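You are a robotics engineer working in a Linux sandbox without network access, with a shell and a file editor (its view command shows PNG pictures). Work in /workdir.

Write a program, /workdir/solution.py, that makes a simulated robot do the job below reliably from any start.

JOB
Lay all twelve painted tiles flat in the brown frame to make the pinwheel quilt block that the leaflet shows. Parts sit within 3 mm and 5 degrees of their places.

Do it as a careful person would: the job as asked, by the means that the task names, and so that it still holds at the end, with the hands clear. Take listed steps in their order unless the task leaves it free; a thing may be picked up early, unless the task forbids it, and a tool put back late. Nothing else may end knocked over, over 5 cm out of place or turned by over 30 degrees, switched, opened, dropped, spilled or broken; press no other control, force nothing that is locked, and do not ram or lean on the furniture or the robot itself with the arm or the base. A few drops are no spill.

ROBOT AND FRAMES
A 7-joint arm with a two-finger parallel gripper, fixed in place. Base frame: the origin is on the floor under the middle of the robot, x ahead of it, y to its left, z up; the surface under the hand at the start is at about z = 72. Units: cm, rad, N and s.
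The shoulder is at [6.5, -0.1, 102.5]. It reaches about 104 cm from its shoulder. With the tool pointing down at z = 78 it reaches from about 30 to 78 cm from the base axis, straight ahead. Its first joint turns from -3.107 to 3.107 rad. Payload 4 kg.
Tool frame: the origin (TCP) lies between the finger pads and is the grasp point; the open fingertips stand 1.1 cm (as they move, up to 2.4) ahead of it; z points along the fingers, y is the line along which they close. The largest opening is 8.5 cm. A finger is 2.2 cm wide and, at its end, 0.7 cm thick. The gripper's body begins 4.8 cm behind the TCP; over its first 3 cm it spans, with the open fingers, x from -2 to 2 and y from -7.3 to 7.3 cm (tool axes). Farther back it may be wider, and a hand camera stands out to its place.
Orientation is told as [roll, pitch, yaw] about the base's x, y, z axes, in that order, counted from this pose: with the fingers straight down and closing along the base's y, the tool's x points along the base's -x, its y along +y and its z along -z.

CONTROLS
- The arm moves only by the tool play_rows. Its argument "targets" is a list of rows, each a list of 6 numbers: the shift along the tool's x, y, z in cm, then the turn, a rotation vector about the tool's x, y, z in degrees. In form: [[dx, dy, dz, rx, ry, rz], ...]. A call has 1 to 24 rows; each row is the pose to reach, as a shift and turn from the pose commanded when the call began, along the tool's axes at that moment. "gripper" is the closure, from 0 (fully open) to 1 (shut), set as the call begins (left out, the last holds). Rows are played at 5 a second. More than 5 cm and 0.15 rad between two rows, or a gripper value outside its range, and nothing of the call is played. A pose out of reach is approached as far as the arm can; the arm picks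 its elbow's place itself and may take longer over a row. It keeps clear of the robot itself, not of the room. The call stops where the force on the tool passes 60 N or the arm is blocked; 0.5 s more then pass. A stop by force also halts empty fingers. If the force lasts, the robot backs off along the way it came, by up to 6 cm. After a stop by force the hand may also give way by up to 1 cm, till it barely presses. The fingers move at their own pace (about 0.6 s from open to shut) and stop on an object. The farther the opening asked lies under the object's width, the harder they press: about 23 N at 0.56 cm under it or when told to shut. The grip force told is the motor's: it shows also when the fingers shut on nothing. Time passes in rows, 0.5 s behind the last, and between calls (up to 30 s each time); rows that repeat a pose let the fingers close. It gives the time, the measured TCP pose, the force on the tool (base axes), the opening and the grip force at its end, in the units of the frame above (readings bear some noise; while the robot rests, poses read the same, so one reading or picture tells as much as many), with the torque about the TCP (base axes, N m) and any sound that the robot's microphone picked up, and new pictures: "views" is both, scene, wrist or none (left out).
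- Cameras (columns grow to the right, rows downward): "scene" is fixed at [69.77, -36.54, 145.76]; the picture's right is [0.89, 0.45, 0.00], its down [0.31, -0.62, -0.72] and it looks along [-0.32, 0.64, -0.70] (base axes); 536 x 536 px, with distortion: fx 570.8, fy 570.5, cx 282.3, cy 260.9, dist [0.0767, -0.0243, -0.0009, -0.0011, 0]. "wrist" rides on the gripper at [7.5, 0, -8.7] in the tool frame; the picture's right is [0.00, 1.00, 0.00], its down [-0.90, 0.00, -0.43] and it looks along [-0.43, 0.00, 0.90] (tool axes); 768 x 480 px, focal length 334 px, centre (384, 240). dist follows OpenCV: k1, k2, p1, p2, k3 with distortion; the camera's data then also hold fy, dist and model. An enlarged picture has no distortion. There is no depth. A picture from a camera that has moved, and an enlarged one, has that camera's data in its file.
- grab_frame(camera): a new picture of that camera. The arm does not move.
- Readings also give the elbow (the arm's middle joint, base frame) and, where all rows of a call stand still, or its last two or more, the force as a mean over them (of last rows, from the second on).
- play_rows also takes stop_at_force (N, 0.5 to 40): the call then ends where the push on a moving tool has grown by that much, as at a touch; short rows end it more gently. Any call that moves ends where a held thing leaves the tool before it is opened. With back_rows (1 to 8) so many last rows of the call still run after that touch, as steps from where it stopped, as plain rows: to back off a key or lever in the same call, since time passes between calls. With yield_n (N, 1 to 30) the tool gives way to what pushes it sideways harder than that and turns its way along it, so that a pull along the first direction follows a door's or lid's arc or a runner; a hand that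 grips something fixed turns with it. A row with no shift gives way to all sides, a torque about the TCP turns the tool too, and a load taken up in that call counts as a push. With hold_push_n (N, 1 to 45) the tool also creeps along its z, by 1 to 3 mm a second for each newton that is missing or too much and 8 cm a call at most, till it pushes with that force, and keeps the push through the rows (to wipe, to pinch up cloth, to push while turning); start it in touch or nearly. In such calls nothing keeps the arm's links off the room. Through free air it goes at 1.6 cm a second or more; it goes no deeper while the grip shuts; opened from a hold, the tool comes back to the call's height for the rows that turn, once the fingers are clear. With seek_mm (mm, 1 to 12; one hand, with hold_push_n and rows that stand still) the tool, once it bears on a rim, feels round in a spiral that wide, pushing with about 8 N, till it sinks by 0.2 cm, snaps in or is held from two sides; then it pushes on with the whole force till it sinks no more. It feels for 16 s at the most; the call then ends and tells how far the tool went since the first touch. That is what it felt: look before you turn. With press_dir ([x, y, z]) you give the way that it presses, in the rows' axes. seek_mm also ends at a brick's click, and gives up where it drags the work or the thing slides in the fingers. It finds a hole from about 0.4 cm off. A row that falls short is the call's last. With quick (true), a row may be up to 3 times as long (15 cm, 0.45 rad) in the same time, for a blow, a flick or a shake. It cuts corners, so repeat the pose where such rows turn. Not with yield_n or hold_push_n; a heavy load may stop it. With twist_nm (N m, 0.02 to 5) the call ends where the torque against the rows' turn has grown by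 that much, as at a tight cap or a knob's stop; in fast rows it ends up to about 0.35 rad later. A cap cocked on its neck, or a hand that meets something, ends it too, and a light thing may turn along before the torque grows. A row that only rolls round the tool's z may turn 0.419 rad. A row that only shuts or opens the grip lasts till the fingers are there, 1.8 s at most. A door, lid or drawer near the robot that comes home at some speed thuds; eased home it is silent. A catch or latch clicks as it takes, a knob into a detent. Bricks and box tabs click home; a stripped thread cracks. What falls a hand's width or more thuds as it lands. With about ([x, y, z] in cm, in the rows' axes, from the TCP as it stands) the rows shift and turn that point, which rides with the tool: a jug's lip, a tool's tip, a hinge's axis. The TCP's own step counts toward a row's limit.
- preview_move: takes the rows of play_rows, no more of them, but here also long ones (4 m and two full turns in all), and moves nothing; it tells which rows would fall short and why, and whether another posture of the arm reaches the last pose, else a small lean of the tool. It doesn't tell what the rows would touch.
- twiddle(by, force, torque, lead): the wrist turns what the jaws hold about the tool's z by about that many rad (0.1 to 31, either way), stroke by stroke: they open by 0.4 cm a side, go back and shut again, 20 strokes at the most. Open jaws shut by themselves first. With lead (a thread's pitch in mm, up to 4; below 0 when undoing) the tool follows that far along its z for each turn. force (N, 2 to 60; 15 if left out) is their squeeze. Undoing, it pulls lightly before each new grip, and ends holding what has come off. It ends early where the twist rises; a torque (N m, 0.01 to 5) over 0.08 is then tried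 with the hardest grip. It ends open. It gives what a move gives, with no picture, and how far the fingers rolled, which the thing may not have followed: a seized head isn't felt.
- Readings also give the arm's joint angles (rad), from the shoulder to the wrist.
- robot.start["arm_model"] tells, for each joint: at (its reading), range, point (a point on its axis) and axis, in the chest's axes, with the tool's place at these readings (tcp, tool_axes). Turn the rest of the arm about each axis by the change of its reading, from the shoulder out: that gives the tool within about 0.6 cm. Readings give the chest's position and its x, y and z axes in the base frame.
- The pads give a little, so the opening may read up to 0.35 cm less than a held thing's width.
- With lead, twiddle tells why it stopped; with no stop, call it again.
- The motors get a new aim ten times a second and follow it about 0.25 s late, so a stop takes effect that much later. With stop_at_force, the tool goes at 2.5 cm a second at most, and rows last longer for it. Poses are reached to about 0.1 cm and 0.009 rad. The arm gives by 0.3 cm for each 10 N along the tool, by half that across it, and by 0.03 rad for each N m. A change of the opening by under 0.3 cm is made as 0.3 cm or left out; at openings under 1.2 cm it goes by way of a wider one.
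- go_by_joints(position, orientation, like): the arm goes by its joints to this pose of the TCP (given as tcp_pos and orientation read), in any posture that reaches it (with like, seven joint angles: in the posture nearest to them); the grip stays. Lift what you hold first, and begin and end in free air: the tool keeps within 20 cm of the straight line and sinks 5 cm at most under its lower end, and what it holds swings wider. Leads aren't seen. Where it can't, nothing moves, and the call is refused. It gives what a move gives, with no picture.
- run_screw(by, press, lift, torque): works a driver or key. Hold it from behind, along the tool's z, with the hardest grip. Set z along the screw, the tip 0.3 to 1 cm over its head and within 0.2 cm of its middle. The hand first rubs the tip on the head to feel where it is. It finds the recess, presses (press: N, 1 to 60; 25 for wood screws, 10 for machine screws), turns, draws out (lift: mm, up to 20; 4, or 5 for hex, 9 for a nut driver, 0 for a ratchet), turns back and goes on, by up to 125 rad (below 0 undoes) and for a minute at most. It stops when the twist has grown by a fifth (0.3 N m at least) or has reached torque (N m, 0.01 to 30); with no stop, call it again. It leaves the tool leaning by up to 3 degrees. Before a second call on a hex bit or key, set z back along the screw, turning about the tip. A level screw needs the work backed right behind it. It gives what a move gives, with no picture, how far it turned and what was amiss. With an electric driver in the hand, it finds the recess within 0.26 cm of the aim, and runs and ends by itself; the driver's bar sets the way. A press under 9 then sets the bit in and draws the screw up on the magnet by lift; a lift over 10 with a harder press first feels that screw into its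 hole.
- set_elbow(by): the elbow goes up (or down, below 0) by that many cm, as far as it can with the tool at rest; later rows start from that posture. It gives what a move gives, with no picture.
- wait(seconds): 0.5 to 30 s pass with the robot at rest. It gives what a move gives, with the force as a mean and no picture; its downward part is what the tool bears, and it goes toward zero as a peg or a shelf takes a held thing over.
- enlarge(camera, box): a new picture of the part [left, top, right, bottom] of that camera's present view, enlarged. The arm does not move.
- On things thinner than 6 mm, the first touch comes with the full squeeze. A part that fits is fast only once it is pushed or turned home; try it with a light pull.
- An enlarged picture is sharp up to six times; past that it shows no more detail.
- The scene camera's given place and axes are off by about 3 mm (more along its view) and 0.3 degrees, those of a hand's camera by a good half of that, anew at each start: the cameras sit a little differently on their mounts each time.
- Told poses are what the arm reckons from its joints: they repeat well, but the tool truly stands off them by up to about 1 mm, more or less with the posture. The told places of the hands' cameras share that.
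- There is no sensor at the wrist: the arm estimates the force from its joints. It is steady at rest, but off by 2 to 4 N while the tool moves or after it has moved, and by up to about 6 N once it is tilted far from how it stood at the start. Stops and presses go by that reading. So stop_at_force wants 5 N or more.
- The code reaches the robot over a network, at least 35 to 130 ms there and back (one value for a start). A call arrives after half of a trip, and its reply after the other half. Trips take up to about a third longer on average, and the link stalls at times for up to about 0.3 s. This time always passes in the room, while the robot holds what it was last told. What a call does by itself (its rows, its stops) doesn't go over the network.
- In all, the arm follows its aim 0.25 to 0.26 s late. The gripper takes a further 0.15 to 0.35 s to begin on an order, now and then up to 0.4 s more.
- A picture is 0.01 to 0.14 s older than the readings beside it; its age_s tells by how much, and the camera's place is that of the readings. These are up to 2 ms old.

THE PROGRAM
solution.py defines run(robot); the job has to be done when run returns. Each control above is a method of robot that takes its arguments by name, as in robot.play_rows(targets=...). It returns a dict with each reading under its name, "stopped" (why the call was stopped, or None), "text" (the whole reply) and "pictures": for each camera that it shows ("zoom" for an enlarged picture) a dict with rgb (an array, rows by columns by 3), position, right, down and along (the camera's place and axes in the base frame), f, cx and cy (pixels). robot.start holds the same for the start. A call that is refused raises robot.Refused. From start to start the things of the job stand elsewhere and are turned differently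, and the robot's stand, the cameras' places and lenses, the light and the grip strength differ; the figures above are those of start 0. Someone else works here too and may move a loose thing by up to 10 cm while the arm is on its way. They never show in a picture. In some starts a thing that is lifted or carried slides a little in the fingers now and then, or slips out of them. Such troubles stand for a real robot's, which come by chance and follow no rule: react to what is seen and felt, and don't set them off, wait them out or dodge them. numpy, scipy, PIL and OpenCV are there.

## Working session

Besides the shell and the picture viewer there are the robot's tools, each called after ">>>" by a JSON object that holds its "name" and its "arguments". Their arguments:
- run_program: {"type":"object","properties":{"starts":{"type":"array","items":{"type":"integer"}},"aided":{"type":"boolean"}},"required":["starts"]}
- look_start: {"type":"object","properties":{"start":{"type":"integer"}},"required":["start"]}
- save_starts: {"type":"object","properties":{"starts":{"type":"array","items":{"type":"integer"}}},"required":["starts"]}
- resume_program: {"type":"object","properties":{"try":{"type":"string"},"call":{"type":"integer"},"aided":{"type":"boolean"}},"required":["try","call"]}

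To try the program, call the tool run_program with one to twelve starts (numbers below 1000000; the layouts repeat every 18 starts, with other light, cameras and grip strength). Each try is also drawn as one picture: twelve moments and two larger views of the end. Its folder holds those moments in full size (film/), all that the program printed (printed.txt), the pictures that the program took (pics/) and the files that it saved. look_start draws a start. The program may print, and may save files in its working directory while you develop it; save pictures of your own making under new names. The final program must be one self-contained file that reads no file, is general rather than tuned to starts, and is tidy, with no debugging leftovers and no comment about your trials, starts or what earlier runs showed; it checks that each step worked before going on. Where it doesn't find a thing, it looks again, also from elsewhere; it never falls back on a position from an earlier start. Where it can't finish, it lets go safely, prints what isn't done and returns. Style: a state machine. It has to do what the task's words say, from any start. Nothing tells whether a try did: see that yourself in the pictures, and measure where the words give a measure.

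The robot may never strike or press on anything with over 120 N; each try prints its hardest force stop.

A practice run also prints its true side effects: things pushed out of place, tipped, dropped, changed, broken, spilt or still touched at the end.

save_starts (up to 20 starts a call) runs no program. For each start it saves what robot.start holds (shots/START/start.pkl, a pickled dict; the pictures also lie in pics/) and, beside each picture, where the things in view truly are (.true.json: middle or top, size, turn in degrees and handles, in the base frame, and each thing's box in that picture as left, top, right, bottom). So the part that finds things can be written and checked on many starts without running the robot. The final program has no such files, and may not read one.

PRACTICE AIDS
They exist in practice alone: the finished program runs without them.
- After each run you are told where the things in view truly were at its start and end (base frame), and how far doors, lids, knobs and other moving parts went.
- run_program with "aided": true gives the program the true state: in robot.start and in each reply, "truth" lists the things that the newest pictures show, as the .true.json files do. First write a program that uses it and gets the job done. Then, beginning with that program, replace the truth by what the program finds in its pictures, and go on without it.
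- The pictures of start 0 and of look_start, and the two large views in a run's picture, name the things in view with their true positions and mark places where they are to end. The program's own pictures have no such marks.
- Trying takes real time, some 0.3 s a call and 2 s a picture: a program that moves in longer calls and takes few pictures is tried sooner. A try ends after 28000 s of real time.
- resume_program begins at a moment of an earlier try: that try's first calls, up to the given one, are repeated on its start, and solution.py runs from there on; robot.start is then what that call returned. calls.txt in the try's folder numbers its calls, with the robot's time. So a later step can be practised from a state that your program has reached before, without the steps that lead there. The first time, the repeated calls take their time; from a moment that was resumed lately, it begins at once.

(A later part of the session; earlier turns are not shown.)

```bash
cd /workdir && python3 dev/fpics.py runs/051_start93 112 115 120 122 127 129 136 143 150 157 164 183; sed -n 112,166p runs/051_start93/calls.txt | paste - - - - - ; cat src/d_table.py | sed -n 1,260p
```

```text
112 187.1 s grab_frame	113 188.2 s play_rows	114 191.0 s play_rows	115 191.1 s grab_frame	116 192.6 s play_rows
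117 193.7 s play_rows	118 194.9 s play_rows	119 196.5 s play_rows	120 196.6 s enlarge	121 198.0 s play_rows
122 198.1 s enlarge	123 201.4 s play_rows	124 204.4 s play_rows	125 205.8 s play_rows	126 207.4 s play_rows
127 207.5 s enlarge	128 209.1 s play_rows	129 209.2 s enlarge	130 212.5 s play_rows	131 215.5 s play_rows
132 216.9 s play_rows	133 218.5 s play_rows	134 218.6 s enlarge	135 220.0 s play_rows	136 220.1 s enlarge
137 224.2 s play_rows	138 227.2 s play_rows	139 228.6 s play_rows	140 230.3 s play_rows	141 230.4 s enlarge
142 232.0 s play_rows	143 232.1 s enlarge	144 235.9 s play_rows	145 239.0 s play_rows	146 240.4 s play_rows
147 242.1 s play_rows	148 242.2 s enlarge	149 243.7 s play_rows	150 243.7 s enlarge	151 247.6 s play_rows
152 250.7 s play_rows	153 252.0 s play_rows	154 253.8 s play_rows	155 253.8 s enlarge	156 256.0 s play_rows
157 256.1 s enlarge	158 259.5 s play_rows	159 262.6 s play_rows	160 264.0 s play_rows	161 265.7 s play_rows
162 265.8 s enlarge	163 267.5 s play_rows	164 267.5 s enlarge	165 270.9 s play_rows	166 270.9 s grab_frame


# ---------------------------------------------------------------- the table as last seen

class Table:
    """The frame, the board, the leaflet, the loose tiles, and the tiles laid, by their slot's number."""

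    def __init__(self, frame_pose):
        self.frame, self.rim_z = Frame(frame_pose), frame_pose.p[2]
        outline = rectangle(BOARD_LENGTH, BOARD_WIDTH)
        self.board = Prism("grey", outline, BOARD_THICK, frame_pose.moved(-UP * FRAME_HEIGHT))
        self.leaflet = None
        self.loose, self.laid, self.known_flat = [], {}, set()

    @property
    def seat_z(self):
        """The height of the top of a tile that lies flat in the frame."""
        return self.frame.pose.p[2] - RIM_HEIGHT + THICK

    def aim(self, number):
        return self.frame.pose @ DESIGN[number].aim

    def place(self, number):
        return self.frame.pose @ DESIGN[number].place

    def block(self):
        return [self.frame, *self.laid.values()]

    def things(self):
        return self.block() + self.loose

    def solids(self, near, but=None):
        """The convex parts that fingers or a tile could meet around a point."""
        top = Prism("wood", rectangle(400, 400), 5.0, self.board.pose.moved(-UP * BOARD_THICK))
        close = [thing for thing in self.things() if thing is not but and thing.distance(near)[0] < 14]
        return [top, self.board] + [part for thing in close for part in thing.parts()]

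    def highest(self):
        return max(self.seat_z, *(thing.corners()[:, 2].max() for thing in self.things()))

    def bare_board(self):
        points = self.board.pose(grid(np.arange(-41, 42.0), np.arange(-12, 13.0), [0]))
        return points[self.frame.distance(points) > 1.5]

    def beyond_board(self, points):
        """How far the points reach out over the board's edge; negative if they are all over the board."""
        return self.board.heights_over_faces(points)[:, :-2].max()

    def strays(self):
        """The loose tiles that lie in or on the frame."""
        return [tile for tile in self.loose if gap_between(tile.footprint(), self.frame.footprint()) < -0.3]

    def nearest(self, colour, point, within):
        tiles = [tile for tile in self.loose if tile.colour == colour and norm(tile.pose.p - point) < within]
        return min(tiles, key=lambda tile: norm(tile.pose.p - point), default=None)

    def twins(self, tile):
        """The loose tiles of a tile's colour that take up the same place."""
        return [old for old in self.loose if old.colour == tile.colour
                and np.median(old.distance(np.linspace(tile.corners(), tile.middle(), 4).reshape(-1, 3))) < 0.9]

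    def is_raised(self, tile):
        return tile.top()[:, 2].max() > self.seat_z + 0.3

    def misplacement(self, number):
        """How far a laid tile is from its place, as a share of what is allowed."""
        tile = self.laid[number]
        off = self.place(number).inverse() @ tile.pose
        line = grid([0], (-tile.width / 2, 0), [0])
        shift = np.linalg.norm((off(line) - line)[:, :2], axis=1).max()
        return np.inf if self.is_raised(tile) else max(shift / SHIFT_ALLOWED, abs(off.yaw) / TURN_ALLOWED)

    def put_frame(self, pose):
        """Give the frame a new pose; the tiles in it go along."""
        step = self.frame.pose.step_to(pose)
        change = Pose(pose.p, turn(step[3:])) @ Pose(-self.frame.pose.p)
        for body in self.block():
            body.pose = change @ body.pose

    def refit_block(self, view, held=()):
        """Fit the frame and the tiles in it as one. Returns whether they match the view."""
        self.put_frame(self.frame.pose.flat_at(self.rim_z))
        return fit_block(self.block(), view, self.things() + list(held)) > 0.55

    def refit(self, tile, views, held=()):
        """Fit a loose tile as it would rest on what is under it; else at any slant, which counts for less."""
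        last, others, twins = tile.pose, self.block() + list(held), self.twins(tile)
        under = [solid for solid in self.solids(last.p, tile) if solid not in twins]
        level = Tile(tile.colour, last if tile.stands else tile.turned(np.cross(last.R[:, 2], UP)))
        fixed = [solid for solid in under if solid not in self.loose]
        rests = [resting(level, views[-1].camera.p, solids) for solids in (fixed, under)]
        starts = rests[:1 + (rests[1].p[2] > rests[0].p[2])] + level.lookalikes(rests[0])
        share = fit_from(tile, starts, views, others, RESTING_SPREAD)
        if share < 0.9:
            free = Tile(tile.colour, rests[0])
            starts = [tile.pose, last] + [free.turned(last.R @ slant).moved(UP * norm(slant)) for slant in SLANTS]
            free_share = fit_from(free, starts, views, others, LOOSE_SPREAD, supports=(fixed, under)) - 0.1
            if free_share > share:
                tile.pose, share = free.pose, free_share
        return share

    def refit_laid(self, views):
        """Fit each laid tile by itself, and strike off those that no longer show at their slots."""
        for number, tile in list(self.laid.items()):
            others, last = [thing for thing in self.things() if thing is not tile], tile.pose
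            share = fit_from(tile, [last.flat_at(self.seat_z), self.aim(number)], views, others, FLAT_SPREAD, 0.8)
            if share > 0.9:
                self.known_flat.add(tile)
            if share < (0.5 if tile in self.known_flat else 0.8):
                lifted = Tile(tile.colour, last.flat_at(self.seat_z + 0.6))
                starts = [last, lifted.pose] + [lifted.turned(last.R @ slant) for slant in SLANTS[:4]]
                lifted_share = fit_from(lifted, starts, views, others, LOOSE_SPREAD)
                if lifted_share > share + 0.12 and self.is_raised(lifted):
                    tile.pose, share = lifted.pose, lifted_share
            if share < 0.45 or self.is_gone(views[-1], tile):
                del self.laid[number]

    def adopt(self, number):
        """Count a stray as laid if it has sunk into the frame close to this slot. Returns whether one has."""
        for tile in self.strays():
            sunk = not tile.stands and tile.corners()[:, 2].min() < self.seat_z - THICK + 0.6
            for pose in tile.ways(tile.pose):
                off = self.place(number).inverse() @ pose
                if sunk and tile.colour == DESIGN[number].colour and norm(off.p[:2]) < 1.5 and abs(off.yaw) < 0.35:
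                    self.loose.remove(tile)
                    tile.pose, self.laid[number] = pose, tile
                    return True
        return False

    def take_up(self, tile):
        """Count a tile as loose, also if it was laid."""
        self.laid = {number: other for number, other in self.laid.items() if other is not tile}
        self.loose = [other for other in self.loose if other is not tile] + [tile]
        self.known_flat.discard(tile)

    def is_gone(self, view, tile, held=()):
        """Whether the tile's place is in sight and does not show its colour."""
        points = tile.face_points()
        share, seen = view.paint(tile.colour, points)
        for other in [*self.loose, *held]:
            if other is not tile:
                seen &= ~other.hides(view.camera.p, points + UP * 0.3)
        return seen.mean() > 0.4 and share[seen].mean() < 0.4

    def take_stock(self, view, centre, radius, held=()):
        """Bring the loose tiles around a point up to date with a view."""
        self.loose = [tile for tile in self.loose
                      if norm(tile.pose.p - centre) > radius or not self.is_gone(view, tile, held)]
        plans = [Plan(view, Pose((*centre[:2], self.board.pose.p[2] + THICK)), radius + 7, radius + 7, 0.25)]
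        if self.laid:
            plans.append(Plan(view, self.frame.pose.flat_at(self.seat_z + THICK), 14, 14, 0.25))
        shares = {}
        for standing, plan, colour in product((False, True), plans, OUTLINES):
            known = [tile for tile, share in shares.items() if share > 0.9] + [self.leaflet, *held]
            known += [tile for tile in self.laid.values() if tile.colour == colour]
            for score, tile in spot_tiles(view, plan, colour, standing, known):
                if norm((tile.pose.p - centre)[:2]) > radius:
                    continue
                share = shares[tile] = self.refit(tile, [view], held)
                around = tile.corners()[:, None] + grid((-0.7, 0.7), (-0.7, 0.7), [0])
                twins, whole = self.twins(tile), view.paint(colour, around)[1].all()
                if score + share < 1.25 or tile.stands and (share < 0.8 or not whole):
                    continue
                if all(whole and share > shares.get(twin, 0.75) + 0.05 for twin in twins):
                    self.loose = [old for old in self.loose if old not in twins] + [tile]

    def roomiest(self, number, rails=False):
        """The pose nearest a slot's aim that leaves ample room to the tiles around it, or the most room.

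        With rails, the room to the frame's rim counts, and the tiles may be brushed.
        """
        aim, outline = self.aim(number), OUTLINES[DESIGN[number].colour]
        around = [(tile, 0.2 * rails) for tile in self.laid.values()]
        around += [(rail, 0.0) for rail in self.frame.rails() if rails]
        around = [(aim.inverse()(body.top())[:, :2], give) for body, give in around]
        around = [(other, give) for other, give in around if gap_between(outline, other) < 1.0]
        best = np.zeros(3)
        for stride in (0.1, 0.03, 0.01):
            steps = best + grid(range(-4, 5), range(-4, 5), range(-2, 3)) * [stride, stride, stride / 6]
            across = np.c_[-outline[:, 1], outline[:, 0]]
            outlines = outline + steps[:, None, :2] + steps[:, None, 2:] * across
            room = np.full(len(steps), 0.3)
            for other, give in around:
                room = np.minimum(room, gap_between(outlines, other) + give)
            best = steps[(room - 0.1 * np.linalg.norm(steps * [1, 1, 8], axis=1)).argmax()]
        return aim @ Pose.level((*best[:2], 0), best[2])
```

View /workdir/dev/v.png

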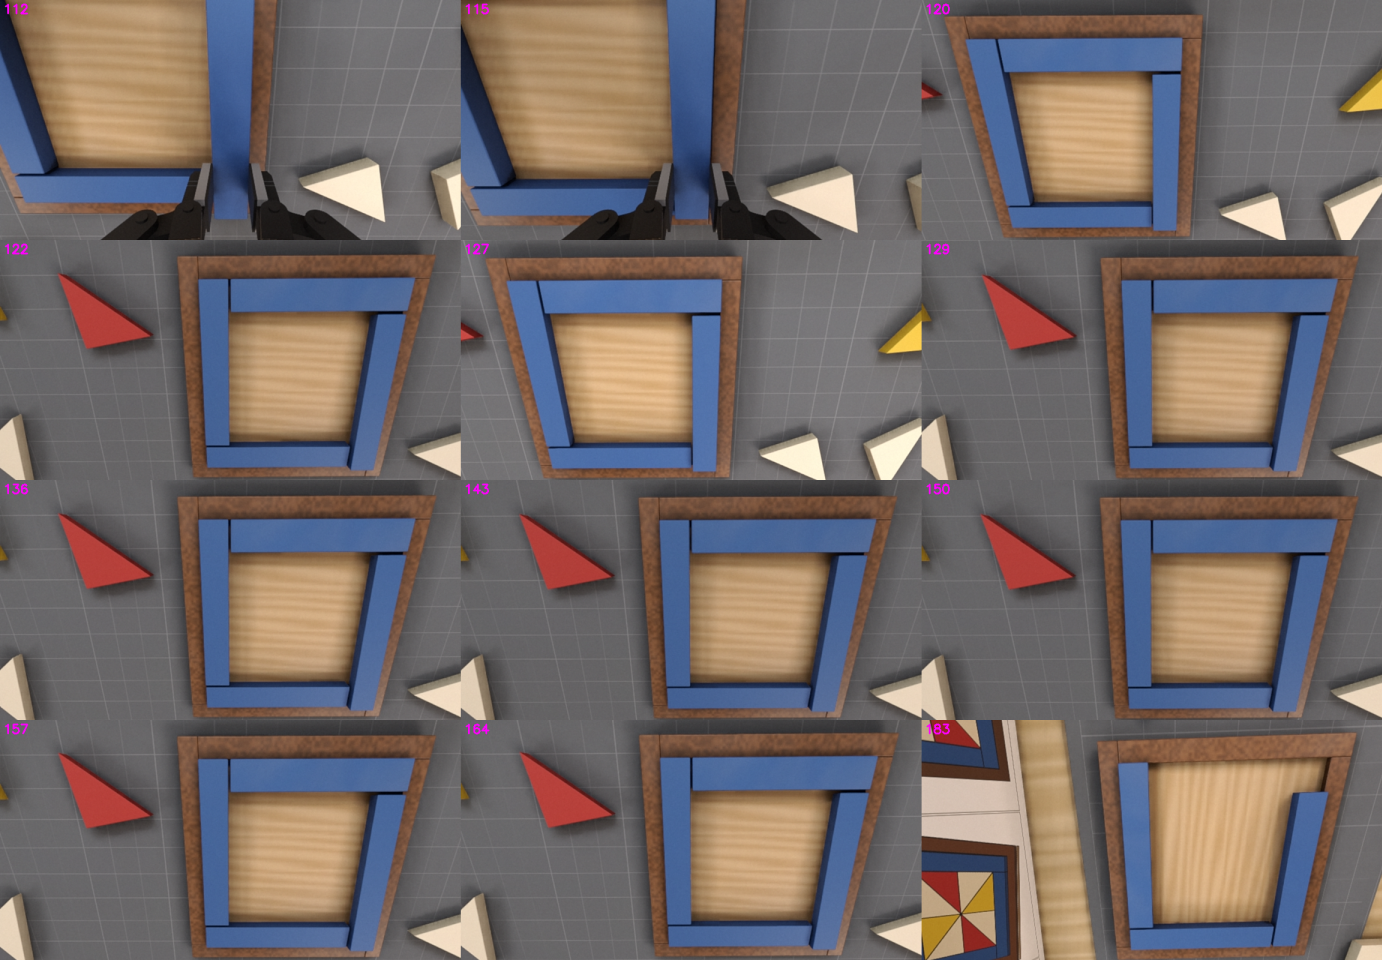

